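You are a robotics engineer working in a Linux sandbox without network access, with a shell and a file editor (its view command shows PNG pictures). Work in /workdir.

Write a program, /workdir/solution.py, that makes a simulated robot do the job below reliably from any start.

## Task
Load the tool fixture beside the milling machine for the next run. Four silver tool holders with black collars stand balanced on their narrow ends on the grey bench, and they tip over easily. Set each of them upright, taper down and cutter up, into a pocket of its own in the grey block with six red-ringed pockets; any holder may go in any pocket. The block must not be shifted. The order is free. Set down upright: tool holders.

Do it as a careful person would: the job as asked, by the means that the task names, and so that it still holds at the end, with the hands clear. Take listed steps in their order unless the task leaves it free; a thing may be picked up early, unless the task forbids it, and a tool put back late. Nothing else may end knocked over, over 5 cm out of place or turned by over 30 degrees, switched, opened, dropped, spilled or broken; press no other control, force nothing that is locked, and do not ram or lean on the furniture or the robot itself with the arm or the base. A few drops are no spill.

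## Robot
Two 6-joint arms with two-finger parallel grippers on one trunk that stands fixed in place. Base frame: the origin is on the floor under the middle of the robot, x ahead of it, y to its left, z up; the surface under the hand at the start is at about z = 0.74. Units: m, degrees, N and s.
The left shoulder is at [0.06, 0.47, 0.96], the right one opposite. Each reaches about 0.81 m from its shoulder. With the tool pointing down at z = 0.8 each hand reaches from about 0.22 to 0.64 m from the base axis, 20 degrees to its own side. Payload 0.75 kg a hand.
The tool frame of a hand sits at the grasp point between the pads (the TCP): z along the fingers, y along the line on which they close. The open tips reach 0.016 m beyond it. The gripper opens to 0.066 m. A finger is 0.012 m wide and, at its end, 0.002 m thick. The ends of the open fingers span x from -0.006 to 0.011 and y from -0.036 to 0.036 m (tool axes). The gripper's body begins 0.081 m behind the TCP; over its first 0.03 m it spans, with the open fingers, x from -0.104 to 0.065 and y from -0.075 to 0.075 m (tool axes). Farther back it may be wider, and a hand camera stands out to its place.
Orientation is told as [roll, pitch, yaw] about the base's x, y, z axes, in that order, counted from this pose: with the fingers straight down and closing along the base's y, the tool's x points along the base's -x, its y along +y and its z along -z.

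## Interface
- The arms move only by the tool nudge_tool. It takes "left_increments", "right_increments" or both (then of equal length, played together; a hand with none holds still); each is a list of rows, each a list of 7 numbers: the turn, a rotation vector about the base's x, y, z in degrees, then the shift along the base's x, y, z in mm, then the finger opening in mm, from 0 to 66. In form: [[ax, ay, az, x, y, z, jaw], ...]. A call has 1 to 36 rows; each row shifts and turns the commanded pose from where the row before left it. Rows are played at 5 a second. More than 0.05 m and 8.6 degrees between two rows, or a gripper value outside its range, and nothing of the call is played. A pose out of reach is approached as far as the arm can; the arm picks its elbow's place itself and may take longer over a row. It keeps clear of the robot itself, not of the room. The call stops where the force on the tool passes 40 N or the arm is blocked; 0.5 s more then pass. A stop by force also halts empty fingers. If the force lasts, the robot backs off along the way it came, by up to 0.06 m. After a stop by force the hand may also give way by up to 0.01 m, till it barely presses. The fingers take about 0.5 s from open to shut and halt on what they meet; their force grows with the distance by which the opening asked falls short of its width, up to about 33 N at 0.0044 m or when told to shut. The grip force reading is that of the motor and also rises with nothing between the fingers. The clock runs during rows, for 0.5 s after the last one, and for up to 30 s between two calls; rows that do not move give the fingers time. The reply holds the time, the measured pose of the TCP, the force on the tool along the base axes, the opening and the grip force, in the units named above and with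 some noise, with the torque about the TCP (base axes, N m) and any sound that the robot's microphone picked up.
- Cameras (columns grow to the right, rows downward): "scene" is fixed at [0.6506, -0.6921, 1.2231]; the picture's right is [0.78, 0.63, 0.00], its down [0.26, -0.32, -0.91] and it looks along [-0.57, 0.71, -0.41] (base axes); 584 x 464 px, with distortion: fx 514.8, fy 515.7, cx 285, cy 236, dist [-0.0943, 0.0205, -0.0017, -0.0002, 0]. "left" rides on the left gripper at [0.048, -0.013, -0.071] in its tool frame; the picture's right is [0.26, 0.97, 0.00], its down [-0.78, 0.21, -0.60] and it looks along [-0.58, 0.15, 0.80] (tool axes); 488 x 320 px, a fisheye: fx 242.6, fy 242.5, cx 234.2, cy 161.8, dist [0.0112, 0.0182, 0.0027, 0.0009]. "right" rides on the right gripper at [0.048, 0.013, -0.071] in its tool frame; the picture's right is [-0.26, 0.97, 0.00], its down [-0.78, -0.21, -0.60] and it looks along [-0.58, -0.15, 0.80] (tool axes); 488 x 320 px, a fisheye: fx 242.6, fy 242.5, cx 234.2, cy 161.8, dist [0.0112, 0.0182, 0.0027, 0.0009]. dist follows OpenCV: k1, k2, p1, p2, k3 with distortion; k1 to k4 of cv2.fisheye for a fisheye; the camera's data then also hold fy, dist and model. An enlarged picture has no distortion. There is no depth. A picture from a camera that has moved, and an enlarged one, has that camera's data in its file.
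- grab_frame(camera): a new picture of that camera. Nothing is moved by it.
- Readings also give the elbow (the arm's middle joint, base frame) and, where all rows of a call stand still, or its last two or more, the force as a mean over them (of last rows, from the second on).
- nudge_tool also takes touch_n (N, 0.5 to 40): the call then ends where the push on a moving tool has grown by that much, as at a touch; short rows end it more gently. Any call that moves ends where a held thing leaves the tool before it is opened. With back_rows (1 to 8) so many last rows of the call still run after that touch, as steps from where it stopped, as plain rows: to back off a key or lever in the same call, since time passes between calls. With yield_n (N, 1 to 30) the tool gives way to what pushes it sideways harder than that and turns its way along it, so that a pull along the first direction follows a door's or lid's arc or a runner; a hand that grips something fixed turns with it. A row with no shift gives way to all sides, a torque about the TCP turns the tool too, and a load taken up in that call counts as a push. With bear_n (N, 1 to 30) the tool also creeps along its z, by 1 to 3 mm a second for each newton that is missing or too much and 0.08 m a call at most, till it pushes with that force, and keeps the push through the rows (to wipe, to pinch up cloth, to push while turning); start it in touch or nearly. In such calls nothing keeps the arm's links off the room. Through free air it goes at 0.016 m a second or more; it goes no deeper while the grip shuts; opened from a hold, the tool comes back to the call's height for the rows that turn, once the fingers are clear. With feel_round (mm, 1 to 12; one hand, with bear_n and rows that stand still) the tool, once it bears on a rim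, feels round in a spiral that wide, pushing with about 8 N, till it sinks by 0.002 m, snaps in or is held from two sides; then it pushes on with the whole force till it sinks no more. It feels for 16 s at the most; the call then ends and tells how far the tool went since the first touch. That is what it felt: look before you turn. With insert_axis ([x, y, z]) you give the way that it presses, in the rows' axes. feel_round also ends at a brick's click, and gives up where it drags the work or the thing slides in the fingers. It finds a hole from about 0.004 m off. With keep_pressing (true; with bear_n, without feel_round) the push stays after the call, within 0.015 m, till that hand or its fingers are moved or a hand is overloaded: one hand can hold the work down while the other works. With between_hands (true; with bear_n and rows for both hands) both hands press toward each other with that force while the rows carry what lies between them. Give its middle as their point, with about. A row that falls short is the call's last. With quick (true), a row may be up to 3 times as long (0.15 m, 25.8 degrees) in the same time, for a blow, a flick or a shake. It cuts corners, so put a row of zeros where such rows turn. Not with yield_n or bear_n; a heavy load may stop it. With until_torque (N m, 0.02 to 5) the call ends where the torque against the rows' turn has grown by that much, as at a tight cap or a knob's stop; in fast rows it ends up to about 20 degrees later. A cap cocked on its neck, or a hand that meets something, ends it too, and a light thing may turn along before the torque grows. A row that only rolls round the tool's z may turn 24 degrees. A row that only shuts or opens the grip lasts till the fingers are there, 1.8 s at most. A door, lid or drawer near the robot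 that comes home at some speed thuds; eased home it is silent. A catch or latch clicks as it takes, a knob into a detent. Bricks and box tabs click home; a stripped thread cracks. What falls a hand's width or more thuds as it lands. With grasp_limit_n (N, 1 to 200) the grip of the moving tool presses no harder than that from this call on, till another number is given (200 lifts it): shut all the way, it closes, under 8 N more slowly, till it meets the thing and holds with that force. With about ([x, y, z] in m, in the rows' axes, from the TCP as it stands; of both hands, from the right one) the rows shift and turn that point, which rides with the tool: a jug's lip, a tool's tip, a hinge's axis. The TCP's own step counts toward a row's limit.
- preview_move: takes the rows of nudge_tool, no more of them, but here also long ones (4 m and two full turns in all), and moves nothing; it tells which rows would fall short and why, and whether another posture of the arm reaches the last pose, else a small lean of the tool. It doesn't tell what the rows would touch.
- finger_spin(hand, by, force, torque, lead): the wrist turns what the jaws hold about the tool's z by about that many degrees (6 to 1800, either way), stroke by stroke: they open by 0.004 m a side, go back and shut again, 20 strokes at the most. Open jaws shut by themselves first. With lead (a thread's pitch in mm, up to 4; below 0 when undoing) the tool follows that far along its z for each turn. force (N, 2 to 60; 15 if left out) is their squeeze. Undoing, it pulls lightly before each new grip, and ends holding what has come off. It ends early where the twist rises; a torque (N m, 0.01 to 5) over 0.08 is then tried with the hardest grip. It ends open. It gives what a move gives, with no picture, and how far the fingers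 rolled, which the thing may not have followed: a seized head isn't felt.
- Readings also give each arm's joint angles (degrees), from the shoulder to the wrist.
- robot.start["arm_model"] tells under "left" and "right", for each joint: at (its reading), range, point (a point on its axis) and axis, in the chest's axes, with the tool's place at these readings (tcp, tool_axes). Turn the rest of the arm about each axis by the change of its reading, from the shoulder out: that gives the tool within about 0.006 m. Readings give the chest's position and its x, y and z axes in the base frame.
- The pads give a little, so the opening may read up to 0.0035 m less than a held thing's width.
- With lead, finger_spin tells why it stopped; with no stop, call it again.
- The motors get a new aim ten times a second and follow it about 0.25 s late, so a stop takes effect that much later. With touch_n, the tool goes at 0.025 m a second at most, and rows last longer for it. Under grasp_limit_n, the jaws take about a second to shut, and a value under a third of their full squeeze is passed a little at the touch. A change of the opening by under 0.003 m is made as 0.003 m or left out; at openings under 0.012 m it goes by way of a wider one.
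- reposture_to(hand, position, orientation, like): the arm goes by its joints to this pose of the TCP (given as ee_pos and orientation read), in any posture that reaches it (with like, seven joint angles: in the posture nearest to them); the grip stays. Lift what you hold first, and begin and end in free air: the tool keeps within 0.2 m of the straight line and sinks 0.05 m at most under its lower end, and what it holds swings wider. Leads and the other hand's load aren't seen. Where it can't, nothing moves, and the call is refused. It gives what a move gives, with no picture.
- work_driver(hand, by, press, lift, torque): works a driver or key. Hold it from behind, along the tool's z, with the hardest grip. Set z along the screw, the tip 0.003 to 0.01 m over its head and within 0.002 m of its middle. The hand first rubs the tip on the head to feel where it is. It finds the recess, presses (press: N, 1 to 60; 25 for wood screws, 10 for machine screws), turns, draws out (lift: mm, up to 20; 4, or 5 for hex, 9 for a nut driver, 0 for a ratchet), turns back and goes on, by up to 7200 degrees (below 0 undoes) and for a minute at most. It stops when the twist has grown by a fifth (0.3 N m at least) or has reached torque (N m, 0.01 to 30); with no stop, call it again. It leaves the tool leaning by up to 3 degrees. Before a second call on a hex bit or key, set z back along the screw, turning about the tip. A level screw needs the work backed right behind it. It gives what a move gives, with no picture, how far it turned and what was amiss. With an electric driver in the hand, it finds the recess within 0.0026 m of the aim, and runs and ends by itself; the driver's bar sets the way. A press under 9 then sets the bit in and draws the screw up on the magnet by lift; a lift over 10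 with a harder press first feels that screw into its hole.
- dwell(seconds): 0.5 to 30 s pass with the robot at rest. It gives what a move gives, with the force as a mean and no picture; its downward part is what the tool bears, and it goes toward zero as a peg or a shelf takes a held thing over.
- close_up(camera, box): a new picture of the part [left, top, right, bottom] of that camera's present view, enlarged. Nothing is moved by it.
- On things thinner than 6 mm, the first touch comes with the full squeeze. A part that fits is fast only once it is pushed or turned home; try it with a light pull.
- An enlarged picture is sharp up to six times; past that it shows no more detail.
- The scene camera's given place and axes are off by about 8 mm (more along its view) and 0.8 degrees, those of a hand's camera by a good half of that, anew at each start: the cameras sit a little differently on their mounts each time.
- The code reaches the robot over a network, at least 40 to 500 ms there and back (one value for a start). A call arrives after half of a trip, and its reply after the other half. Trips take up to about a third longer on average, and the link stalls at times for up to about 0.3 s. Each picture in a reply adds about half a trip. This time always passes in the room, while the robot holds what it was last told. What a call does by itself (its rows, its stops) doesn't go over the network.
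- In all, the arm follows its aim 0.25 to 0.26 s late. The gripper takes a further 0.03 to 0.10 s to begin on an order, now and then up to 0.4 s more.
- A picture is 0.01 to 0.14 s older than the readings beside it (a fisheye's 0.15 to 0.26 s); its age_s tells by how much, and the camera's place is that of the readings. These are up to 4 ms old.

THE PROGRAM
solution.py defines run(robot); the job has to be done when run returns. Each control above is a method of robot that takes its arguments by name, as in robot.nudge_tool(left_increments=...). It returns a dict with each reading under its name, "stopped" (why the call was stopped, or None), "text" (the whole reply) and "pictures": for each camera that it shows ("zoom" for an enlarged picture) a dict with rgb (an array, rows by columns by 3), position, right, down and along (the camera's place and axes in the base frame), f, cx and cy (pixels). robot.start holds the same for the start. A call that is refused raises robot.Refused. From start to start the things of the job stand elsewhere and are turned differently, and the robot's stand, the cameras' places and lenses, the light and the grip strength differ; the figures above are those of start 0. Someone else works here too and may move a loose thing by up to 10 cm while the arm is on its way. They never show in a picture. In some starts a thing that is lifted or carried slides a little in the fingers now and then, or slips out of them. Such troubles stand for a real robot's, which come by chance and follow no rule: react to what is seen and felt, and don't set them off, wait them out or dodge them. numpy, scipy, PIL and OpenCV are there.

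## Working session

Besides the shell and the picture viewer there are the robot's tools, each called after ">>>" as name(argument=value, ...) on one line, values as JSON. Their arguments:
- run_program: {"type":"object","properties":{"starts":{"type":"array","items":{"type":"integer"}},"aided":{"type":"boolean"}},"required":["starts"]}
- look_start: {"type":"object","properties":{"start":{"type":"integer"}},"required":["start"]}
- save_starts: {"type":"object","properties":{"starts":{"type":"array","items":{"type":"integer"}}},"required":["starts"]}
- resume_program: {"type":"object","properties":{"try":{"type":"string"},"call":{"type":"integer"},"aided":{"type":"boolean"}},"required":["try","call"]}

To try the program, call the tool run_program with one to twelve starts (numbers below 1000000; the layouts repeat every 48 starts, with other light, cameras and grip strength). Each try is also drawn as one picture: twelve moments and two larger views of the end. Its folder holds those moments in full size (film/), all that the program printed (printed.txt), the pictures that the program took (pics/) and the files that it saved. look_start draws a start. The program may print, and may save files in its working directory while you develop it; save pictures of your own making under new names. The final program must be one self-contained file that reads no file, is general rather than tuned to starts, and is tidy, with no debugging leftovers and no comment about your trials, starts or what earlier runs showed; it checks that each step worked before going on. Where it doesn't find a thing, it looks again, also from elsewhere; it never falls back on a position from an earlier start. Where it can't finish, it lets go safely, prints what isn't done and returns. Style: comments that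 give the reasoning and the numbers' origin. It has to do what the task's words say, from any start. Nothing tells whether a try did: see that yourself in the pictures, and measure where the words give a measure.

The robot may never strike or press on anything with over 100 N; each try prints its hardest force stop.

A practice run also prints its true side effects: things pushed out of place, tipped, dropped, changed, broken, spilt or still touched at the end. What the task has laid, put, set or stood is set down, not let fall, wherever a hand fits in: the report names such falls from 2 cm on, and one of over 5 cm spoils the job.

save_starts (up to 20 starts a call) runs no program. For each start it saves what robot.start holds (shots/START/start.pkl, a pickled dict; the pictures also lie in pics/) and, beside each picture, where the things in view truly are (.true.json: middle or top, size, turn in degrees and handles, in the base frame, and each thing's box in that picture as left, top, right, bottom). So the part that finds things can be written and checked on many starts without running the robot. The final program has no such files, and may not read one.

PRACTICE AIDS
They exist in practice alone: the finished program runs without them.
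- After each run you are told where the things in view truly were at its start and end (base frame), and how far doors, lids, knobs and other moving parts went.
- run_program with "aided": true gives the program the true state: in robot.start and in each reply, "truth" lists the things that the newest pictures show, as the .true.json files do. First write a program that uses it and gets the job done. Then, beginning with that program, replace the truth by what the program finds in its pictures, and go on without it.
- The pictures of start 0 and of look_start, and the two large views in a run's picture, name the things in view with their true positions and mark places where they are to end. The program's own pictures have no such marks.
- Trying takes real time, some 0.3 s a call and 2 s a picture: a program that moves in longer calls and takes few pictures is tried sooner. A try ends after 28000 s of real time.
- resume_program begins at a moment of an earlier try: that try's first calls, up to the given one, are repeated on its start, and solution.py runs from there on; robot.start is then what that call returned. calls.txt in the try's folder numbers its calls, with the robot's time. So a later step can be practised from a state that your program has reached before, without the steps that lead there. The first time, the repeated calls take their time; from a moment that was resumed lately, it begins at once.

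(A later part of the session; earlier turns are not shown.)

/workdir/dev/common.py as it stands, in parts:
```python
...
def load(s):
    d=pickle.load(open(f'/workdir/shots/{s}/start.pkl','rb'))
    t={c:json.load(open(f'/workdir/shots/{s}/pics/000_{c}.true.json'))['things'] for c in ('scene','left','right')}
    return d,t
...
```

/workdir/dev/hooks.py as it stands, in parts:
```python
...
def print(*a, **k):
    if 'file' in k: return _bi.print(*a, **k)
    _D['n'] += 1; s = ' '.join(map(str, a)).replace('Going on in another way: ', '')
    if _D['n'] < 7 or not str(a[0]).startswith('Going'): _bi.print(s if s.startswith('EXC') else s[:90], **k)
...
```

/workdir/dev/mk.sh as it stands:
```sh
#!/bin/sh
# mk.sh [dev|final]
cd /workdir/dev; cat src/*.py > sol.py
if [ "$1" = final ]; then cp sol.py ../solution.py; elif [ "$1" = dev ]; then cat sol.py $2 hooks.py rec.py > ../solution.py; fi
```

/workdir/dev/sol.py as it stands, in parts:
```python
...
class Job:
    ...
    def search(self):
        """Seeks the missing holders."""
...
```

View /workdir/runs/025_start41/film.png

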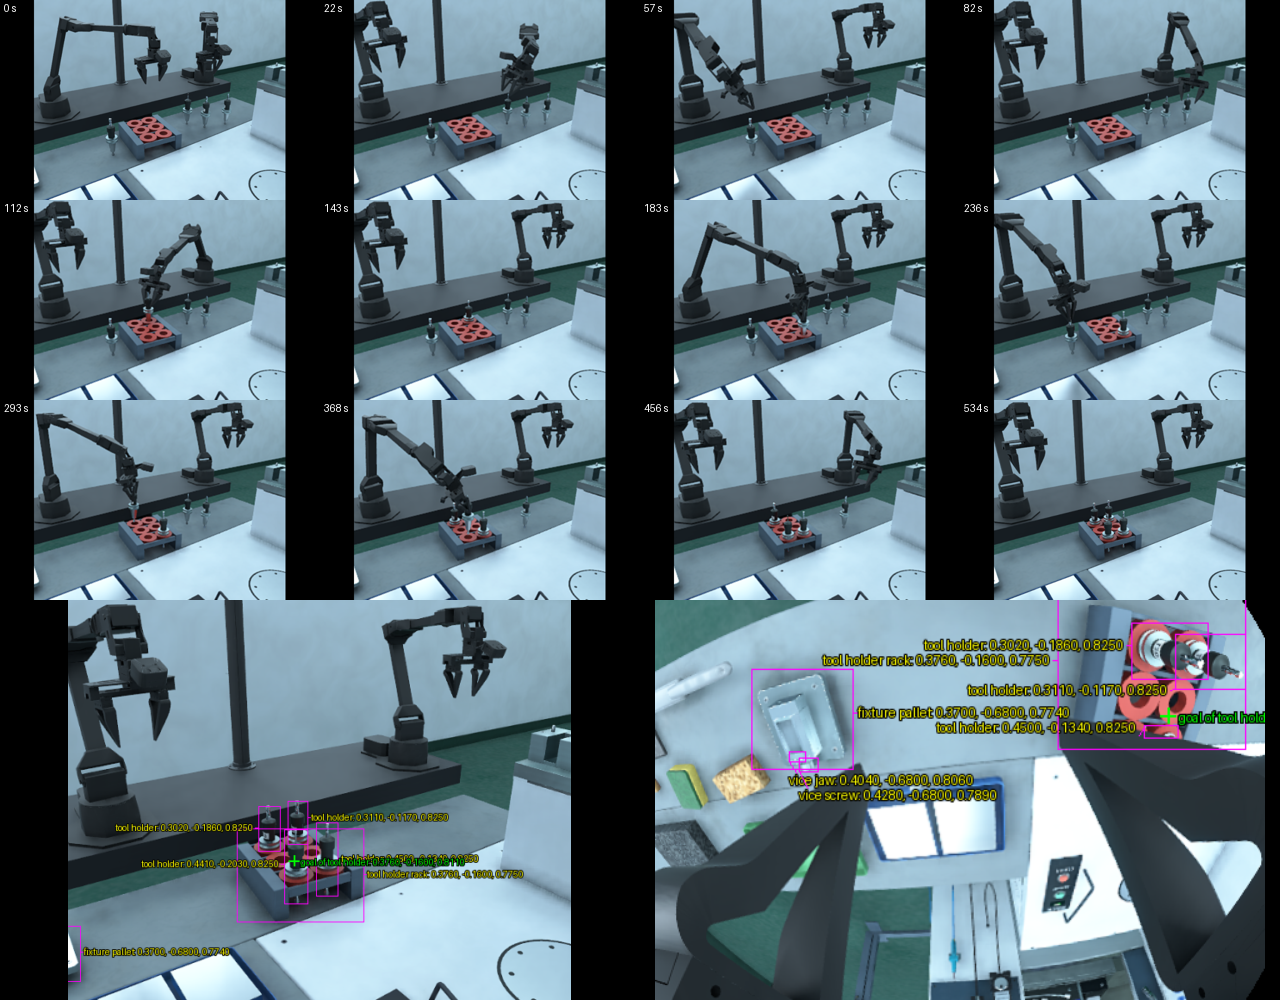

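```bash
cd /workdir; python3 - <<'E'
import numpy as np
D={36:((.309,-.029,180),[(.274,.041),(.344,-.099),(.344,.041),(.274,-.029)]),
37:((.305,-.216,4),[(.265,-.149),(.34,-.214),(.27,-.218),(.345,-.283)]),
38:((.39,-.168,-48),[(.315,-.188),(.465,-.147),(.419,-.095),(.413,-.193)]),
39:((.455,-.107,-6),[(.483,-.18),(.413,-.173),(.49,-.11),(.427,-.034)]),
40:((.325,-.187,-114),[(.276,-.127),(.247,-.19),(.404,-.184),(.374,-.248)]),
41:((.376,-.16,-97),[(.45,-.134),(.302,-.186),(.441,-.203),(.311,-.117)]),
42:((.38,-.08,0),[(.415,-.01),(.345,-.15),(.415,-.08),(.345,-.01)]),
43:((.318,-.161,-18),[(.264,-.217),(.352,-.172),(.331,-.238),(.306,-.084)]),
44:((.336,-.256,99),[(.411,-.279),(.273,-.302),(.399,-.21),(.33,-.221)]),
45:((.312,-.092,178),[(.279,-.022),(.275,-.161),(.347,-.093),(.349,-.023)]),
46:((.313,-.192,-2),[(.346,-.263),(.348,-.193),(.278,-.191),(.28,-.121)]),
47:((.338,-.126,22),[(.344,-.048),(.332,-.204),(.371,-.113),(.279,-.074)])}
P=np.array([[x,y] for x in(-.035,.035) for y in(-.07,0,.07)])
for s,((x,y,a),H) in D.items():
    a=np.radians(a);R=np.array([[np.cos(a),-np.sin(a)],[np.sin(a),np.cos(a)]]);Q=P@R.T+[x,y]
    d=np.linalg.norm(np.array(H)[:,None]-Q,axis=-1);print(s,d.argmin(1),(d.min(1)*1000).round(1))
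E
for s in 36 41 42 47; do echo == $s; ls runs/025_start$s; cat runs/025_start$s/printed.txt; grep -n -i "stop" runs/025_start$s/calls.txt | head; done; head -5 runs/025_start41/calls.txt; ls runs/025_start41/pics | head -8
```

```text
36 [3 2 0 4] [0. 0. 0. 0.]
37 [2 4 1 3] [0.4 0.4 0.4 0.4]
38 [0 5 2 4] [0.9 0.5 0.4 1.1]
39 [3 0 4 2] [0.6 0.1 0.7 0.6]
40 [0 3 2 5] [0.8 0.5 1.  0.9]
41 [2 3 5 0] [0.3 0.3 0.3 0.3]
42 [5 0 4 2] [0. 0. 0. 0.]
43 [0 4 3 2] [0.9 0.7 1.4 0.5]
44 [0 2 3 4] [0.7 0.8 0.8 0.7]
45 [3 5 1 0] [1.3 0.5 0.2 0.5]
46 [3 4 1 2] [0.5 0.2 0.2 0.5]
47 [5 0 4 2] [0.2 0.2 0.6 0.4]
== 36
calls.txt
film
film.png
pics
printed.txt
solution.py
Going on in another way: a holder isn't where it was.
All holders sit upright in their pockets.
== 41
calls.txt
film
film.png
pics
printed.txt
solution.py
Going on in another way: the right arm was stopped: stopped in row 19 (right hand): the held thing left the tool; the commanded pose is now the measured one.
Going on in another way: the left arm was stopped: stopped in row 18 (left hand): the held thing left the tool; the commanded pose is now the measured one.
All holders sit upright in their pockets.
== 42
calls.txt
film
film.png
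pics
printed.txt
solution.py
Going on in another way: a holder isn't where it was.
All holders sit upright in their pockets.
== 47
calls.txt
film
film.png
pics
printed.txt
solution.py
Going on in another way: the right arm was stopped: stopped in row 22 (right hand): the held thing left the tool; the commanded pose is now the measured one.
All holders sit upright in their pockets.
1 0.2 s grab_frame
2 1.0 s grab_frame
3 4.7 s nudge_tool
4 8.8 s nudge_tool
5 9.2 s grab_frame
000_left.json
000_left.png
000_right.json
000_right.png
000_scene.json
000_scene.png
001_left.json
001_left.png
```

```bash
cd /workdir; cat dev/pic.py; for s in 36 41 42 47; do ls runs/025_start$s/pics/*.png | wc -l; done; python3 - <<'E'
from PIL import Image, ImageDraw
import glob,os
for s in (41,47):
    fs=sorted(glob.glob(f'/workdir/runs/025_start{s}/pics/*zoom*.png'))
    print(s,len(fs))
    W,H=150,200;n=10
    im=Image.new('RGB',(W*n,H*((len(fs)+n-1)//n)))
    for i,f in enumerate(fs):
        p=Image.open(f).convert('RGB');p.thumbnail((W,H));ImageDraw.Draw(p).text((2,2),os.path.basename(f)[:3],fill=(255,255,0));im.paste(p,(i%n*W,i//n*H))
    im.save(f'/workdir/dev/zooms{s}.png')
E
```

```text
from common import *; import sys
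ims=[]
for a in sys.argv[1:]:
    run,calls=a.split(':'); L=log(run)
    for c in calls.split(','):
        c=int(c)
        while not L[c][2].get('pictures'): c-=1
        p=list(L[c][2]['pictures'].values())[-1]; im=(255*(np.array(p['rgb'])/255.)**0.75).astype(np.uint8); k=min(488/im.shape[1],330/im.shape[0]); im=cv2.resize(im,None,fx=k,fy=k); cv2.putText(im,f'{run[4:]}:{c}',(3,14),0,0.5,(255,255,0)); ims.append(im)
montage(ims,3,'a.png')
86
124
88
98
41 38
47 30
```

View /workdir/dev/zooms41.png

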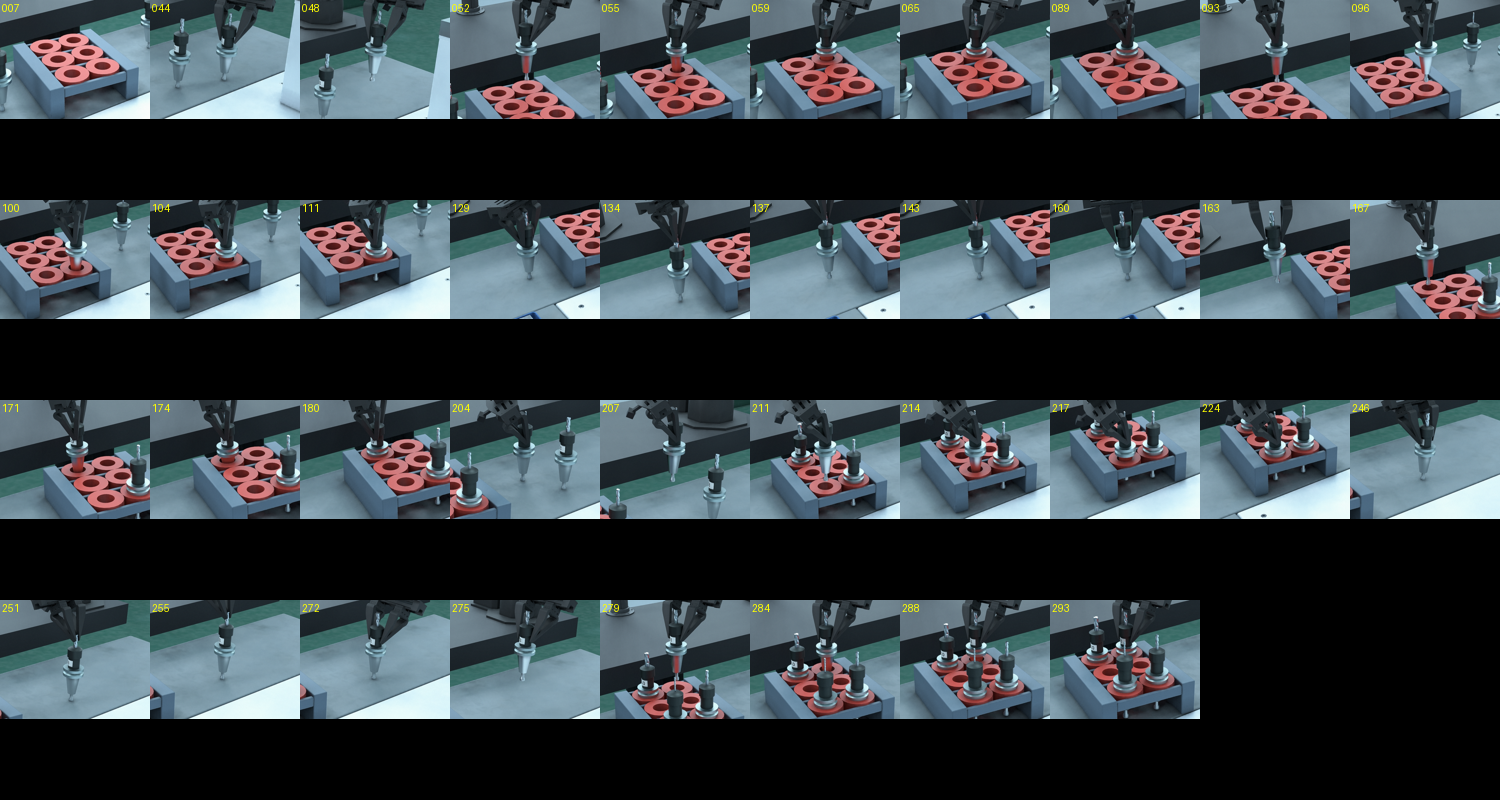

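View /workdir/dev/zooms47.png

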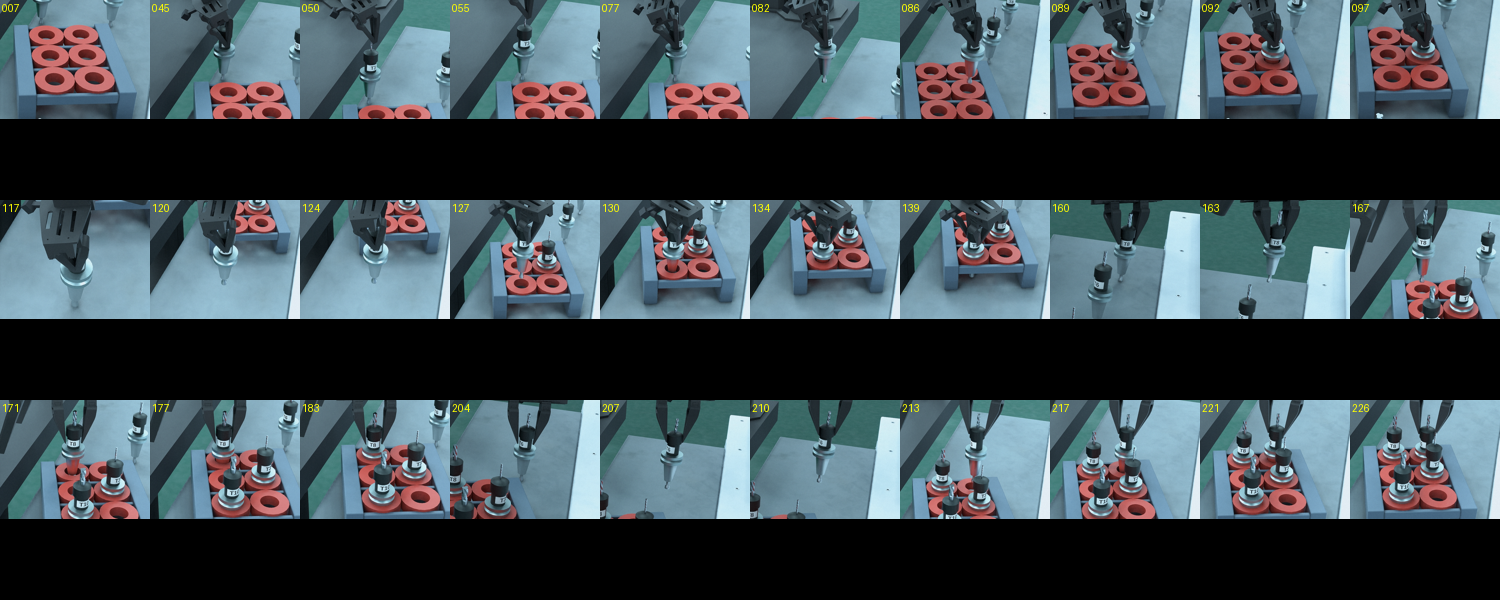

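```bash
cd /workdir; python3 - <<'E'
from PIL import Image, ImageDraw
import glob,os
rows=[]
for s in (36,42):
    fs=sorted(glob.glob(f'/workdir/runs/025_start{s}/pics/*scene*.png')); print(s,[os.path.basename(f) for f in fs]); rows.append(fs[:3])
    print([os.path.basename(f)[:-4] for f in sorted(glob.glob(f'/workdir/runs/025_start{s}/pics/*.png'))])
im=Image.new('RGB',(584*3,464*2))
for r,fs in enumerate(rows):
    for i,f in enumerate(fs):
        p=Image.open(f).convert('RGB');p.thumbnail((584,464));ImageDraw.Draw(p).text((2,2),f[-26:],fill=(255,255,0));im.paste(p,(i*584,r*464))
im.save('/workdir/dev/moved.png')
E
```

```text
36 ['000_scene.png', '006_scene.png', '114_scene.png']
['000_left', '000_right', '000_scene', '001_left', '002_right', '006_scene', '007_zoom', '009_left', '012_left', '015_left', '019_right', '022_right', '025_right', '028_right', '030_right', '033_right', '035_right', '038_right', '039_zoom', '042_right', '043_zoom', '045_right', '046_zoom', '049_right', '050_zoom', '052_right', '053_zoom', '058_right', '059_zoom', '065_right', '069_left', '072_left', '074_left', '076_left', '079_left', '080_zoom', '083_left', '084_zoom', '086_left', '087_zoom', '090_left', '091_zoom', '095_left', '096_zoom', '102_left', '103_zoom', '109_left', '112_left', '114_scene', '116_left', '119_left', '121_left', '122_zoom', '124_left', '126_left', '131_left', '132_zoom', '135_left', '136_zoom', '138_left', '139_zoom', '141_left', '142_zoom', '147_left', '148_zoom', '152_left', '153_zoom', '159_left', '161_left', '164_left', '166_left', '168_left', '171_left', '172_zoom', '175_left', '176_zoom', '178_left', '179_zoom', '181_left', '182_zoom', '185_left', '186_zoom', '190_left', '191_zoom', '196_left', '200_right']
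42 ['000_scene.png', '006_scene.png', '127_scene.png']
['000_left', '000_right', '000_scene', '001_left', '002_right', '006_scene', '009_left', '010_zoom', '012_left', '015_left', '018_left', '022_right', '025_right', '028_right', '033_left', '035_left', '038_left', '040_left', '043_left', '044_zoom', '047_left', '048_zoom', '051_left', '052_zoom', '054_left', '055_zoom', '059_left', '060_zoom', '067_left', '069_zoom', '075_left', '079_right', '082_right', '084_right', '086_right', '092_right', '093_zoom', '096_right', '097_zoom', '099_right', '100_zoom', '103_right', '104_zoom', '106_right', '107_zoom', '110_right', '111_zoom', '117_right', '120_right', '122_right', '123_zoom', '127_scene', '129_right', '131_right', '134_right', '136_right', '138_right', '142_right', '144_zoom', '146_right', '147_zoom', '149_right', '150_zoom', '153_right', '154_zoom', '157_right', '158_zoom', '161_right', '162_zoom', '168_right', '172_left', '174_left', '176_left', '178_left', '184_left', '185_zoom', '187_left', '188_zoom', '190_left', '191_zoom', '194_left', '195_zoom', '199_left', '200_zoom', '203_left', '204_zoom', '210_left', '213_right']
```

View /workdir/dev/moved.png

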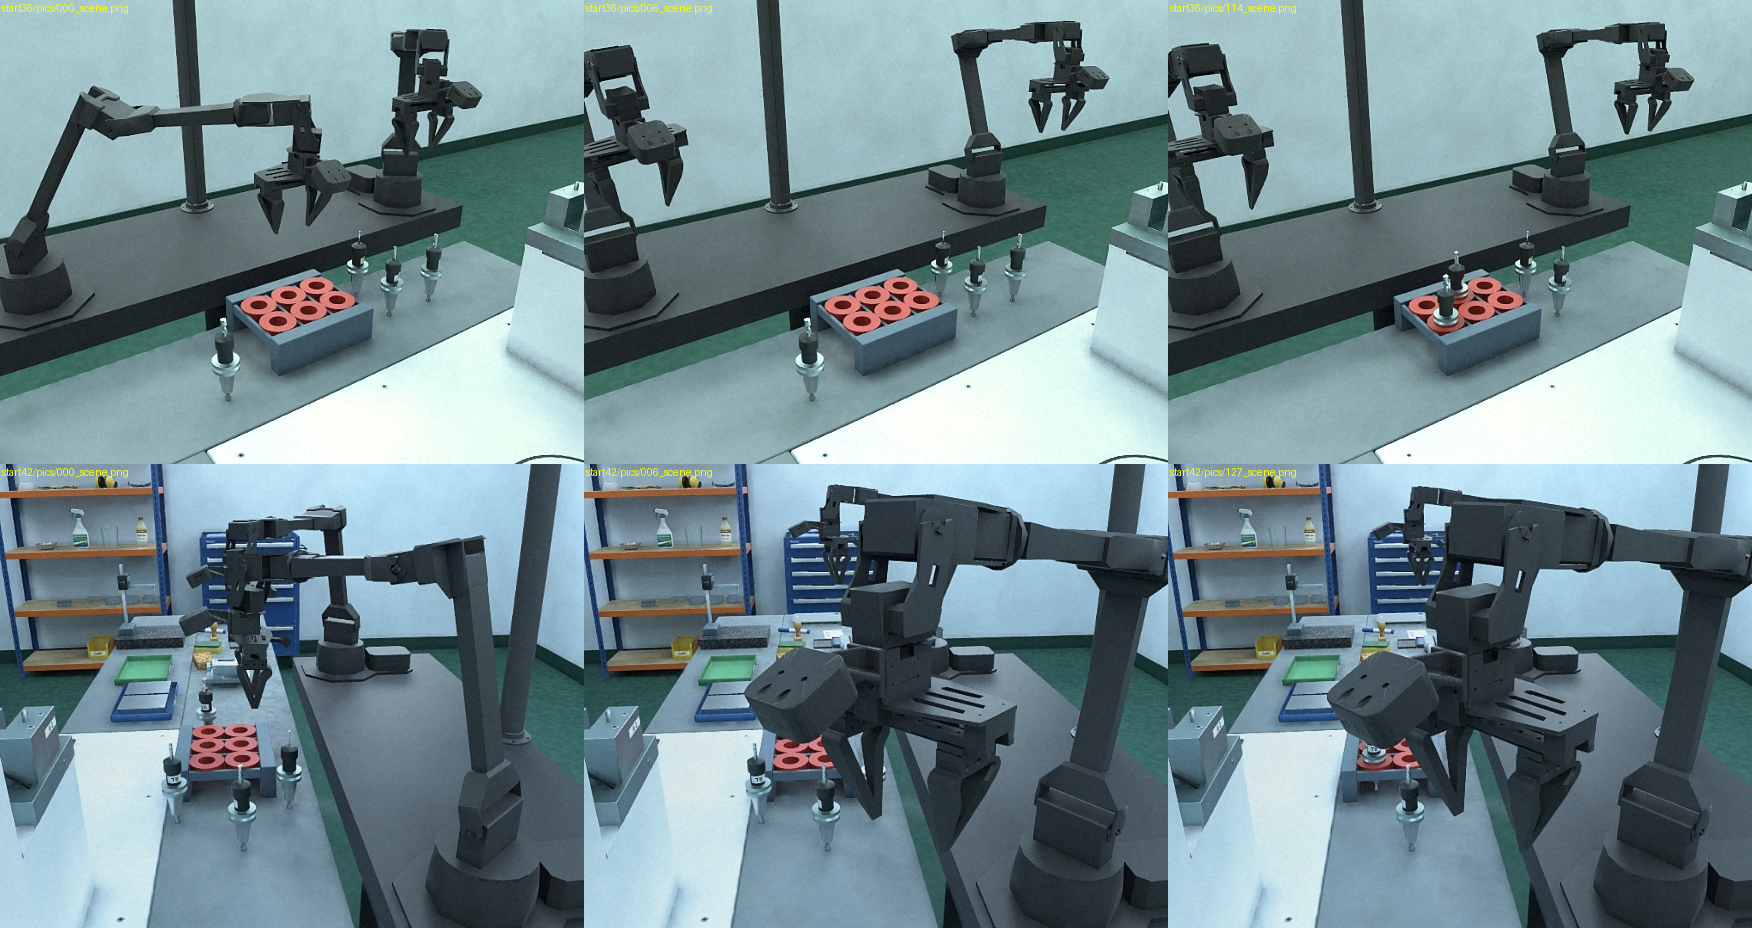

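```bash
cd /workdir; cat runs/025_start42/pics/000_scene.json | head -c 700; echo; python3 - <<'E'
from PIL import Image, ImageDraw
import numpy as np
L=[(36,'103_zoom'),(36,'109_left'),(36,'112_left'),(42,'120_right'),(42,'122_right'),(42,'123_zoom')]
im=Image.new('RGB',(488*3,320*2))
for i,(s,n) in enumerate(L):
    p=Image.open(f'/workdir/runs/025_start{s}/pics/{n}.png').convert('RGB');p.thumbnail((488,320));ImageDraw.Draw(p).text((2,2),f'{s} {n}',fill=(255,255,0));im.paste(p,(i%3*488,i//3*320))
im.save('/workdir/dev/moved2.png')
E
cat dev/rec.py dev/hooks.py; ls dev shots | head -120
```

```text
{"position": [0.354, 1.0188, 1.3344], "right": [-0.9946, 0.1034, 0.0], "down": [0.0366, 0.3524, -0.9351], "along": [-0.0967, -0.9301, -0.3543], "f": 572.7, "cx": 285.0, "cy": 236.0, "fy": 573.8, "dist": [-0.0943, 0.0205, -0.0017, -0.0002, 0], "model": "radial", "age_s": 0.113}

# ---- development recorder ----
import pickle as _pk
class _Rec:
    def __init__(s, robot):
        s._r = robot; s.start = robot.start; s.Refused = robot.Refused; s.log = [('start', {}, robot.start)]
    def __getattr__(s, n):
        f = getattr(s._r, n)
        def g(**k):
            r = f(**k); s.log.append((n, k, r)); return r
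        return g
_run0 = run
def run(robot):
    r = _Rec(robot)
    try:
        _run0(r)
    finally:
        _pk.dump(r.log, open('log.pkl', 'wb'))

# ---- development hooks ----
import traceback as _tb, time as _time
np.set_printoptions(precision=1, suppress=True, linewidth=220)
_S = []
def _snapshot(c, p, t):
    things = [a.fingers for a in c.arms.values()] + [c.rack] + c.holders
    name = lambda k: k if isinstance(k, tuple) else (things.index(k) if k in things else ('x', id(k)))
    return dict(v=2, call=len(c.robot.log) - 1, cam=p.camera, thing=things.index(t), blocks={name(k): v for k, v in c.estimate.blocks.items()},
                state=c.estimate.state.copy(), cov=c.estimate.covariance.astype('f8'),
                arms={s: (a.angles.copy(), a.opening, a.load) for s, a in c.arms.items()},
                things=[x and (x.base.copy(), x.arm and x.arm.side, x.pocket) for x in things], span=list(c.bench_span))
_D = dict(f=None, cell=None, n=0)
def _say(*a):
    if _D['f'] is None: _D['f'] = open('dbg.txt', 'w')
    c = _D['cell']; L = getattr(c.robot, 'log', []) if c else []
    print(f'[{len(L)-1}]', *a, file=_D['f'], flush=True)
def _truth(c, near):
    for n, k, r in c.robot.log[::-1][:1]:
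        T = r.get('truth') or []
        if isinstance(T, dict): T = [x for v in T.values() for x in (v['things'] if isinstance(v, dict) else v)]
        T = [x for x in T if x['name'] == near[0]]
        if T: return min(T, key=lambda x: np.linalg.norm(np.array(x['centre']) - near[1]))
def _wrap(cls, name):
    def deco(fn):
        old = getattr(cls, name); setattr(cls, name, lambda *a, **k: fn(old, *a, **k))
    return deco
@_wrap(Cell, '__init__')
def _(old, s, r): old(s, r); _D['cell'] = s
@_wrap(Cell, 'match')
def _(old, s, p, t, *a, **k):
    out = old(s, p, t, *a, **k); _D['fit'] = out[0]; return out
@_wrap(Cell, 'see')
def _(old, s, p, t, *a, **k):
    if p is None: return old(s, p, t, *a, **k)
    rel = lambda: inverse(s.camera(p.camera)) @ s.where(t) @ shift(UP * (-0.038 if t in s.holders else 0))
    sn = _snapshot(s, p, t); b = rel(); r = old(s, p, t, *a, **k); f = _D['fit']; sn['result'] = r; _S.append(sn)
    if r is None and not t.arm: return r
    name = 'rack' if t.red else f'h{s.holders.index(t)}' if t in s.holders else 'fing'
    msg = f"  see {p.camera[0]}{'z' if p.dist is None else ' '} {name} {r} {f.count}/{f.share:.2f}/{f.contrast:.2f} sur {getattr(f,'surprise',0):.1f} upd {s.camera(p.camera)[:3,:3]@(rel()-b)[:3,3]/MM}"
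    if name != 'fing':
        mid = on_axis(s.where(t), [-0.035 if t.red else -0.038])[0]; x = _truth(s, ('tool holder rack' if t.red else 'tool holder', mid))
        if x: msg += f" err {(mid-x['centre'])/MM} tilt {x['tilt']}/{lean(s.where(t))/DEG:.1f} z {x['foot_top_z'][0]}"
        if t.arm: msg += f" nut {(inverse(t.arm.tool())@s.where(t))[:3,3]/MM} ax {np.arcsin((inverse(t.arm.tool())@s.where(t))[:2,2])/DEG} foot {on_axis(s.where(t),[FOOT])[0]/MM}"
    _say(msg); return r
@_wrap(Arm, 'follow')
def _(old, s, tools, *a, **k):
    try: return old(s, tools, *a, **k)
    finally:
        e = to_vector(inverse(tools[-1]) @ s.tool())
        _say(f" move {s.side[0]} to {tools[-1][:3,3]/MM} miss {(s.tool()-tools[-1])[:3,3]/MM} {np.linalg.norm(e[3:])/DEG:.1f}deg F {np.array(s.robot.log[-1][2].get(s.side+'_wrist_force'))} w {s.opening/MM:.1f} el {s.angles[2]/DEG:.0f} t {s.robot.log[-1][2].get('clock')}")
@_wrap(Arm, 'grip')
def _(old, s, *a, **k):
    old(s, *a, **k); _say(f" grip {s.side[0]} {a[-1]/MM:.0f} -> {s.opening/MM:.1f} N {s.robot.log[-1][2].get(s.side+'_grasp_force')}")
@_wrap(Job, 'pick')
def _(old, s, m):
    _say(f'PICK h{s.cell.holders.index(m.holder)} {m.arm.side} swing/tilt/roll {np.array(attitude(m.arm,m.grip))/DEG} open {m.opening/MM:.0f} at {s.cell.nut(m.holder)/MM} lean {lean(s.cell.where(m.holder))/DEG:.0f}'); return old(s, m)
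_bs = best_site
def best_site(c, h, w, u):
    r = _bs(c, h, w, u); _say('SITE', r[0] is not None and (r[0] / MM, c.pocket_at(r[0]), round(r[1] / DEG)), 'wanted' if r[0] is w else 'OTHER'); return r
for _n in ('search', 'lay_down', 'inspect', 'locate_rack', 'finish', 'survey'):
    _wrap(Job, _n)(lambda old, *a, _n=_n: (_say(_n.upper(), 'cpu', round(_time.process_time())), old(*a))[1])
@_wrap(Cell, 'admit')
def _(old, s, p, fr):
    r = old(s, p, fr)
    for h in r: _say('ADMIT', s.nut(h) / MM, 'lean', round(lean(s.where(h)) / DEG))
    return r
@_wrap(Cell, 'drop')
def _(old, s, h): _say('DROP', s.nut(h) / MM); old(s, h)
_T0 = Trouble.__init__
def _T(s, *a): _T0(s, *a); _say('TROUBLE', *a)
Trouble.__init__ = _T
_run1 = run
import builtins as _bi
def print(*a, **k):
    if 'file' in k: return _bi.print(*a, **k)
    _D['n'] += 1; s = ' '.join(map(str, a)).replace('Going on in another way: ', '')
    if _D['n'] < 7 or not str(a[0]).startswith('Going'): _bi.print(s if s.startswith('EXC') else s[:90], **k)
def run(robot):
    t0 = _time.process_time()
    try: _run1(robot)
    except Exception: _say(_tb.format_exc()); print('EXC', _tb.format_exc()[-300:])
    _pk.dump(_S, open('snaps.pkl', 'wb'))
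    _say('cpu', round(_time.process_time() - t0), 'clock', [r['clock'] for n, k, r in robot.log if 'clock' in r][-1])
dev:
a.png
b.png
brief.sh
cal.pkl
common.py
draw.py
e.py
e1.py
e2.py
e3.py
e4.py
e5.py
e6.py
e7.py
e8.py
ed.py
exp1.py
exp2.py
exp3.py
exp4.py
exp5.py
exp6.py
geo.py
hooks.py
l1.py
l2.py
l3.py
l4.py
lag.pkl
m0.png
m1.png
m2.png
mk.sh
mot.py
moved.png
moved2.png
moves.pkl
mv.py
o1
o1.txt
o2
o2.txt
p1.py
p2.py
pic.py
rec.py
replay.py
rg.sh
rk.py
s1.py
sl.py
sl2.py
sl3.py
sl4.py
slides.py
snap.py
snaps
sol.py
src
src_018
src_v1
t1.py
t2.out
t2.py
t3.py
t4.py
t5.py
t6.py
t7.py
t8.py
u9.py
v1.py
v2.py
v3.py
v4.py
v5.py
v6.py
v7.py
v7.sh
v8.py
v9.py
zooms41.png
zooms47.png

shots:
0
1
10
11
12
13
14
15
16
17
18
19
2
20
21
22
23
24
25
26
27
28
29
3
30
31
32
33
34
35
4
5
6
7
```

View /workdir/dev/moved2.png

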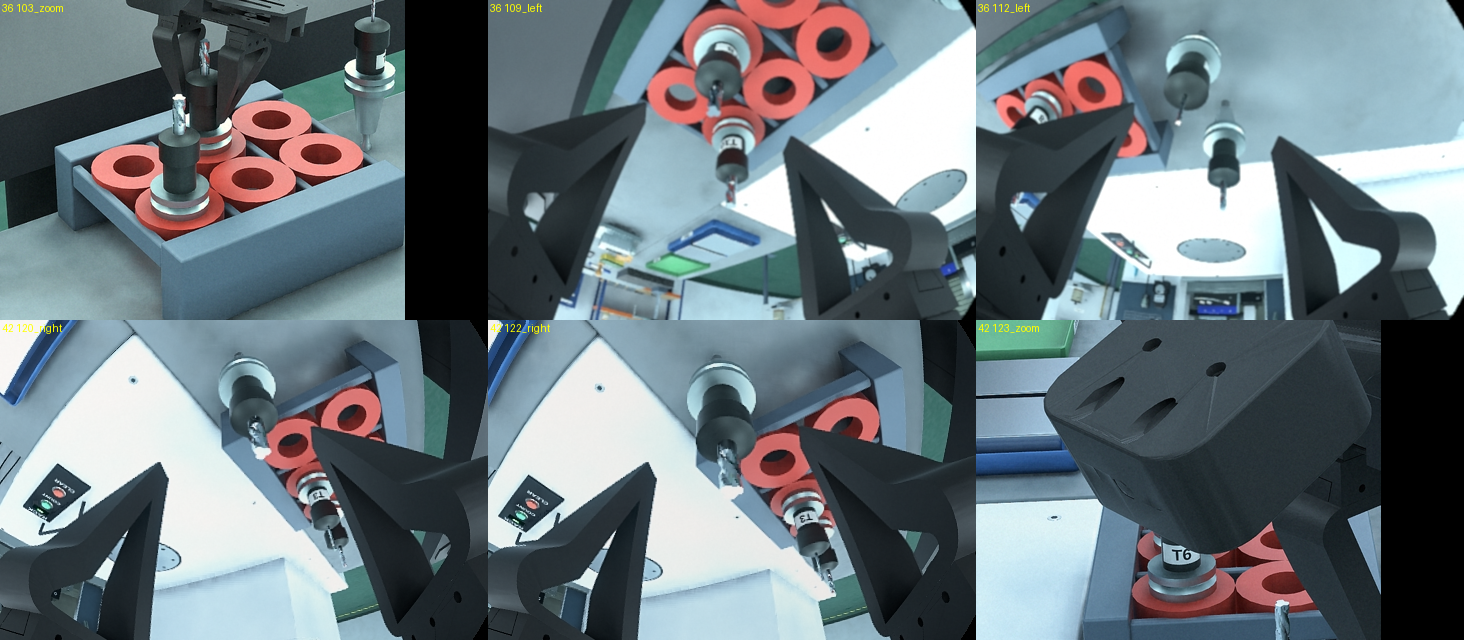

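```bash
cd /workdir; python3 - <<'E'
import json,glob,re,numpy as np
R={}
for f in glob.glob('runs/*/pics/000_scene.json'):
    s=int(re.search(r'start(\d+)',f).group(1)); R[s]=np.array(json.load(open(f))['position'])
out=[]
for s,eye in R.items():
    sight=np.array([.405,-.06,.859])-eye; sight/=np.linalg.norm(sight)
    w=[]
    for sg in(1,-1):
        P=np.array([[.3,sg*y,1.1] for y in(.44,.66)]); a=np.linalg.norm(np.cross(P-eye,sight),axis=1); w.append(a[np.minimum(a,.12).argmax()])
    out.append((round(min(w),3),s,s%48,eye.round(2).tolist()))
out.sort(); print(len(out))
for o in out[:14]: print(o)
print([ (s,R[s].round(2).tolist()) for s in sorted(R) if s%48==24])
E
cd dev; ./mk.sh dev
```

```text
79
(np.float64(0.05), 67, 19, [0.27, 0.7, 1.16])
(np.float64(0.063), 23, 23, [0.28, -0.83, 1.24])
(np.float64(0.064), 1, 1, [0.27, -0.87, 1.28])
(np.float64(0.067), 109, 13, [0.26, -0.88, 1.29])
(np.float64(0.077), 32, 32, [0.34, 0.77, 1.21])
(np.float64(0.084), 78, 30, [0.26, -0.9, 1.21])
(np.float64(0.09), 80, 32, [0.34, -0.89, 1.26])
(np.float64(0.093), 46, 46, [0.3, -0.96, 1.24])
(np.float64(0.1), 42, 42, [0.35, 1.02, 1.33])
(np.float64(0.102), 24, 24, [0.25, -1.3, 1.34])
(np.float64(0.113), 37, 37, [0.26, -0.84, 1.11])
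(np.float64(0.113), 72, 24, [0.22, -1.32, 1.29])
(np.float64(0.114), 62, 14, [0.4, 0.74, 1.15])
(np.float64(0.117), 8, 8, [0.38, -1.14, 1.43])
[(24, [0.25, -1.3, 1.34]), (72, [0.22, -1.32, 1.29]), (120, [0.79, -0.78, 1.29])]
```

>>> run_program(starts=[36,42,90,138], aided=true)

```text
start 36: the program ran to its end; ended at 324 s after 199 calls; force stops 0; side effects: none; picture: runs/026_start36/film.png
truly, at the start (base frame, m): tool holder middle [0.367, 0.166, 0.821], turned 126.0 degrees; tool holder rack middle [0.309, -0.029, 0.775], turned 180.0 degrees; tool holder middle [0.411, -0.245, 0.821], turned -128.0 degrees; tool holder middle [0.268, 0.157, 0.821], turned 137.0 degrees; tool holder middle [0.371, 0.28, 0.821], turned -175.0 degrees
truly, at the end (base frame, m): tool holder middle [0.275, 0.041, 0.825], turned 91.0 degrees; tool holder rack middle [0.309, -0.029, 0.775], turned 180.0 degrees; tool holder middle [0.344, -0.099, 0.825], turned -113.0 degrees; tool holder middle [0.274, -0.029, 0.825], turned 100.0 degrees; tool holder middle [0.345, 0.041, 0.825], turned 140.0 degrees; vice jaw middle [0.404, -0.68, 0.806], slid to 0.0 (shut 0.0, open 0.008); vice screw middle [0.428, -0.68, 0.789], turned to -0.0 degrees (shut 0.0, open -720.0); fixture pallet middle [0.37, -0.68, 0.774], turned -90.0 degrees; aluminium blank middle [0.6, -0.453, 0.758], turned -90.0 degrees
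truly, parts that move: vice jaw slides from 0 (shut) to 8 (open) mm: 0 at the start, 0 to 0 on the way, 0 at the end; vice screw turns from 0 (shut) to -720 (open) degrees: -0 at the start, -0 to -0 on the way, -0 at the end; rack clear button slides from 0 (shut) to 3 (open) mm: -0 at the start, -0 to -0 on the way, -0 at the end
the left arm was stopped: stopped in row 16 (left hand): the held thing left the tool; the
All holders sit upright in their pockets.

start 42: the program ran to its end; ended at 330 s after 164 calls; force stops 0; side effects: none; picture: runs/026_start42/film.png
truly, at the start (base frame, m): tool holder middle [0.47, 0.1, 0.821], turned -161.0 degrees; tool holder rack middle [0.38, -0.08, 0.775], turned 0.0 degrees; tool holder middle [0.421, -0.24, 0.821], turned 144.0 degrees; tool holder middle [0.259, 0.071, 0.821], turned -6.0 degrees; tool holder middle [0.351, 0.196, 0.821], turned 82.0 degrees
truly, at the end (base frame, m): tool holder middle [0.415, -0.01, 0.825], turned -173.0 degrees; tool holder rack middle [0.38, -0.08, 0.775], turned 0.0 degrees; tool holder middle [0.345, -0.15, 0.825], turned 120.0 degrees; tool holder middle [0.415, -0.08, 0.825], turned -8.0 degrees; tool holder middle [0.345, -0.011, 0.825], turned 136.0 degrees; vice jaw middle [0.404, -0.68, 0.806], slid to 0.0 (shut 0.0, open 0.008); vice screw middle [0.427, -0.68, 0.789], turned to -0.0 degrees (shut 0.0, open -720.0); fixture pallet middle [0.37, -0.68, 0.774], turned -90.0 degrees
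truly, parts that move: vice jaw slides from 0 (shut) to 8 (open) mm: 0 at the start, 0 to 0 on the way, 0 at the end; vice screw turns from 0 (shut) to -720 (open) degrees: -0 at the start, -0 to -0 on the way, -0 at the end; rack clear button slides from 0 (shut) to 3 (open) mm: -0 at the start, -0 to -0 on the way, -0 at the end
All holders sit upright in their pockets.

start 90: the program ran to its end; ended at 272 s after 167 calls; force stops 0; side effects: none; picture: runs/026_start90/film.png
truly, at the start (base frame, m): tool holder middle [0.47, 0.1, 0.821], turned -161.0 degrees; tool holder rack middle [0.38, -0.08, 0.775], turned 0.0 degrees; tool holder middle [0.421, -0.24, 0.821], turned 144.0 degrees; tool holder middle [0.259, 0.071, 0.821], turned -6.0 degrees; tool holder middle [0.351, 0.196, 0.821], turned 82.0 degrees
truly, at the end (base frame, m): tool holder middle [0.415, -0.01, 0.825], turned -172.0 degrees; tool holder rack middle [0.38, -0.08, 0.775], turned 0.0 degrees; tool holder middle [0.345, -0.15, 0.825], turned 120.0 degrees; tool holder middle [0.415, -0.08, 0.825], turned -18.0 degrees; tool holder middle [0.345, -0.011, 0.825], turned 136.0 degrees; vice jaw middle [0.404, -0.68, 0.806], slid to 0.0 (shut 0.0, open 0.008); vice screw middle [0.427, -0.68, 0.789], turned to -0.0 degrees (shut 0.0, open -720.0); fixture pallet middle [0.37, -0.68, 0.774], turned -90.0 degrees
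truly, parts that move: vice jaw slides from 0 (shut) to 8 (open) mm: 0 at the start, 0 to 0 on the way, 0 at the end; vice screw turns from 0 (shut) to -720 (open) degrees: -0 at the start, -0 to -0 on the way, -0 at the end; rack clear button slides from 0 (shut) to 3 (open) mm: -0 at the start, -0 to -0 on the way, -0 at the end
All holders sit upright in their pockets.

start 138: the program ran to its end; ended at 273 s after 159 calls; force stops 0; side effects: none; picture: runs/026_start138/film.png
truly, at the start (base frame, m): tool holder middle [0.47, 0.1, 0.821], turned -161.0 degrees; tool holder rack middle [0.38, -0.08, 0.775], turned 0.0 degrees; tool holder middle [0.421, -0.24, 0.821], turned 144.0 degrees; tool holder middle [0.259, 0.071, 0.821], turned -6.0 degrees; tool holder middle [0.351, 0.196, 0.821], turned 82.0 degrees
truly, at the end (base frame, m): tool holder middle [0.416, -0.01, 0.825], turned -172.0 degrees; tool holder rack middle [0.38, -0.08, 0.775], turned 0.0 degrees; tool holder middle [0.345, -0.15, 0.825], turned 120.0 degrees; tool holder middle [0.415, -0.08, 0.825], turned -18.0 degrees; tool holder middle [0.346, -0.01, 0.825], turned 136.0 degrees; vice jaw middle [0.404, -0.68, 0.806], slid to 0.0 (shut 0.0, open 0.008); vice screw middle [0.428, -0.68, 0.789], turned to -0.0 degrees (shut 0.0, open -720.0); fixture pallet middle [0.37, -0.68, 0.774], turned -90.0 degrees
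truly, parts that move: vice jaw slides from 0 (shut) to 8 (open) mm: 0 at the start, 0 to 0 on the way, 0 at the end; vice screw turns from 0 (shut) to -720 (open) degrees: -0 at the start, -0 to -0 on the way, -0 at the end; rack clear button slides from 0 (shut) to 3 (open) mm: -0 at the start, -0 to -0 on the way, -0 at the end
All holders sit upright in their pockets.
```

```bash
cd /workdir; dev/mk.sh final; cmp solution.py runs/025_start36/solution.py && echo same; grep -A22 "PICK h. right.* at \[42" runs/026_start42/dbg.txt | grep -E "PICK|see r  h|see r h" | cut -c1-150; 
python3 - <<'E'
import glob,re,numpy as np
# lowest accepted scores for the holder being approached
S=[]
for f in sorted(glob.glob('/workdir/runs/02[346]_*/dbg.txt')):
    h=None;n=0
    for l in open(f):
        m=re.search(r'PICK (h\d) (\w)',l)
        if m: h,side=m.groups()
        if 'grip' in l and '-> ' in l and ' 0 ->' in l: h=None
        m=h and re.search(rf'see {side}  {h} (\w+) (\d+)/([\d.]+)/([-\d.]+)',l)
        if m: S.append((float(m[4]),float(m[3]),int(m[2]),m[1],f[14:27]))
S.sort(); print(len(S),S[:8]); print(np.percentile([s[0] for s in S],[1,5,50]),np.percentile([s[1] for s in S],[1,5,50]))
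E
```

```text
same
538 [(0.58, 0.72, 151, 'True', '026_start36/d'), (0.58, 0.76, 195, 'True', '023_start76/d'), (0.62, 0.87, 149, 'True', '023_start76/d'), (0.62, 0.94, 149, 'True', '024_start124/'), (0.63, 0.78, 153, 'True', '023_start106/'), (0.63, 0.8, 195, 'True', '024_start124/'), (0.63, 0.82, 149, 'True', '023_start115/'), (0.64, 0.77, 151, 'True', '026_start138/')]
[0.63 0.68 0.81] [0.71 0.78 0.91]
```

```bash
cd /workdir; grep -n "PICK" runs/026_start42/dbg.txt; awk '/PICK/{p=($0~/-2[34][0-9]/)} p' runs/026_start42/dbg.txt | head -22 | cut -c1-160; cat dev/snap.py | head -40
```

```text
48:[21] PICK h0 left swing/tilt/roll [ 0. 24.  0.] open 66 at [472.2 104.2 858.8] lean 0
98:[58] PICK h2 right swing/tilt/roll [10. 24.  0.] open 66 at [260.1  74.  859.1] lean 0
142:[93] PICK h1 right swing/tilt/roll [40. 12.  0.] open 66 at [ 423.4 -238.1  859.3] lean 0
183:[126] PICK h3 left swing/tilt/roll [-40.1  24.    0. ] open 66 at [352.7 199.2 858.8] lean 0
[93] PICK h1 right swing/tilt/roll [40. 12.  0.] open 66 at [ 423.4 -238.1  859.3] lean 0
[94]  move r to [ 427.6 -265.7  945.4] miss [-0.2 -0.2 -1.9] 0.2deg F [2.8 1.6 6.7] w 65.6 el 90 t 199.7
[95]   see r  rack True 87/0.86/0.97 sur 0.0 upd [-0.1 -0.1  0. ] err [1.7 2.1 0.4] tilt 0/0.0 z 0.74
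[95]   see r  h0 True 57/0.91/0.76 sur 0.0 upd [-0.4  0.1  0.4] err [2.  2.  0.2] tilt 0/0.1 z 0.744
[95]   see r  h1 True 149/0.88/0.69 sur 0.0 upd [-0.1 -0.   0.1] err [2.1 1.9 0.3] tilt 0/0.0 z 0.74
[95]   see r  h2 True 175/0.76/0.67 sur 0.0 upd [-0.1 -0.   0.3] err [1.7 2.6 0.4] tilt 0/0.1 z 0.744
[96]  move r to [ 419.5 -249.8  906.2] miss [ 0.5 -0.5 -1.4] 0.2deg F [2.5 0.3 6.6] w 65.6 el 94 t 203.9
[97]   see r  h1 True 151/0.91/0.74 sur 0.0 upd [-0.2  0.1  0. ] err [1.9 2.  0.4] tilt 0/0.0 z 0.74
[98]  move r to [ 421.4 -242.7  872. ] miss [0.7 0.4 0.6] 0.4deg F [1.4 1.1 7.1] w 65.6 el 95 t 206.8
[99]   see r  h1 True 157/0.92/0.76 sur 0.0 upd [0.1 0.1 0.1] err [2.  2.1 0.4] tilt 0/0.1 z 0.74
[100]  move r to [ 423.1 -237.6  847.6] miss [-0.3  1.1 -0.2] 0.2deg F [3.1 0.4 7. ] w 65.6 el 96 t 209.7
[101]   see r  h1 True 161/0.98/0.74 sur 0.0 upd [ 0.1 -0.   0.1] err [2.1 2.1 0.4] tilt 0/0.1 z 0.74
[102]  move r to [ 423.2 -237.6  847.6] miss [-0.3  0.2 -0.7] 0.3deg F [-8.1 -2.8  2.5] w 65.6 el 96 t 211.5
[103]  grip r 0 -> 31.4 N 29.1
[105]   see r  h1 True 129/0.93/0.71 sur 0.0 upd [ 0.4 -0.7  0.4] err [1.4 2.  1. ] tilt 0/0.2 z 0.74 nut [ -2.6   0.  -12.9] ax [-12.2   0.4] foot [ 422.6 -238
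[105]   see sz h1 None 0/0.00/0.00 sur 0.0 upd [0. 0. 0.] err [1.4 2.  1. ] tilt 0/0.2 z 0.74 nut [ -2.6   0.  -12.9] ax [-12.2   0.4] foot [ 422.6 -238.2  741.
[106]  move r to [ 422.3 -237.7  931.8] miss [ 0.1 -1.3  1.2] 0.6deg F [  1.3   0.7 -15.2] w 31.4 el 89 t 221.8
[108]   see r  h1 True 130/0.91/0.78 sur 0.0 upd [-0.  -0.1  0. ] err [1.9 2.2 0.7] tilt 0/0.3 z 0.827 nut [ -2.6   0.  -13. ] ax [-12.2   0.4] foot [ 422.2 -23
[108]   see sz h1 None 0/0.00/0.00 sur 0.0 upd [0. 0. 0.] err [1.9 2.2 0.7] tilt 0/0.3 z 0.827 nut [ -2.6   0.  -13. ] ax [-12.2   0.4] foot [ 422.2 -239.1  827
[108]   see r  rack True 53/0.98/0.98 sur 0.0 upd [0.2 0.1 0.1] err [1.8 2.1 0.4] tilt 0/0.0 z 0.74
[108] SITE (array([ 347. , -147.9,  863.4]), 0, 48) wanted
[109]  move r to [ 346.9 -147.7  931.9] miss [-1.   1.2  1.5] 0.5deg F [1.  0.9 2.6] w 31.4 el 92 t 226.8
def _snapshot(c, p, t):
    things = [a.fingers for a in c.arms.values()] + [c.rack] + c.holders
    name = lambda k: k if isinstance(k, tuple) else (things.index(k) if k in things else ('x', id(k)))
    return dict(v=2, call=len(c.robot.log) - 1, cam=p.camera, thing=things.index(t), blocks={name(k): v for k, v in c.estimate.blocks.items()},
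                state=c.estimate.state.copy(), cov=c.estimate.covariance.astype('f8'),
                arms={s: (a.angles.copy(), a.opening, a.load) for s, a in c.arms.items()},
                things=[x and (x.base.copy(), x.arm and x.arm.side) for x in things])
```

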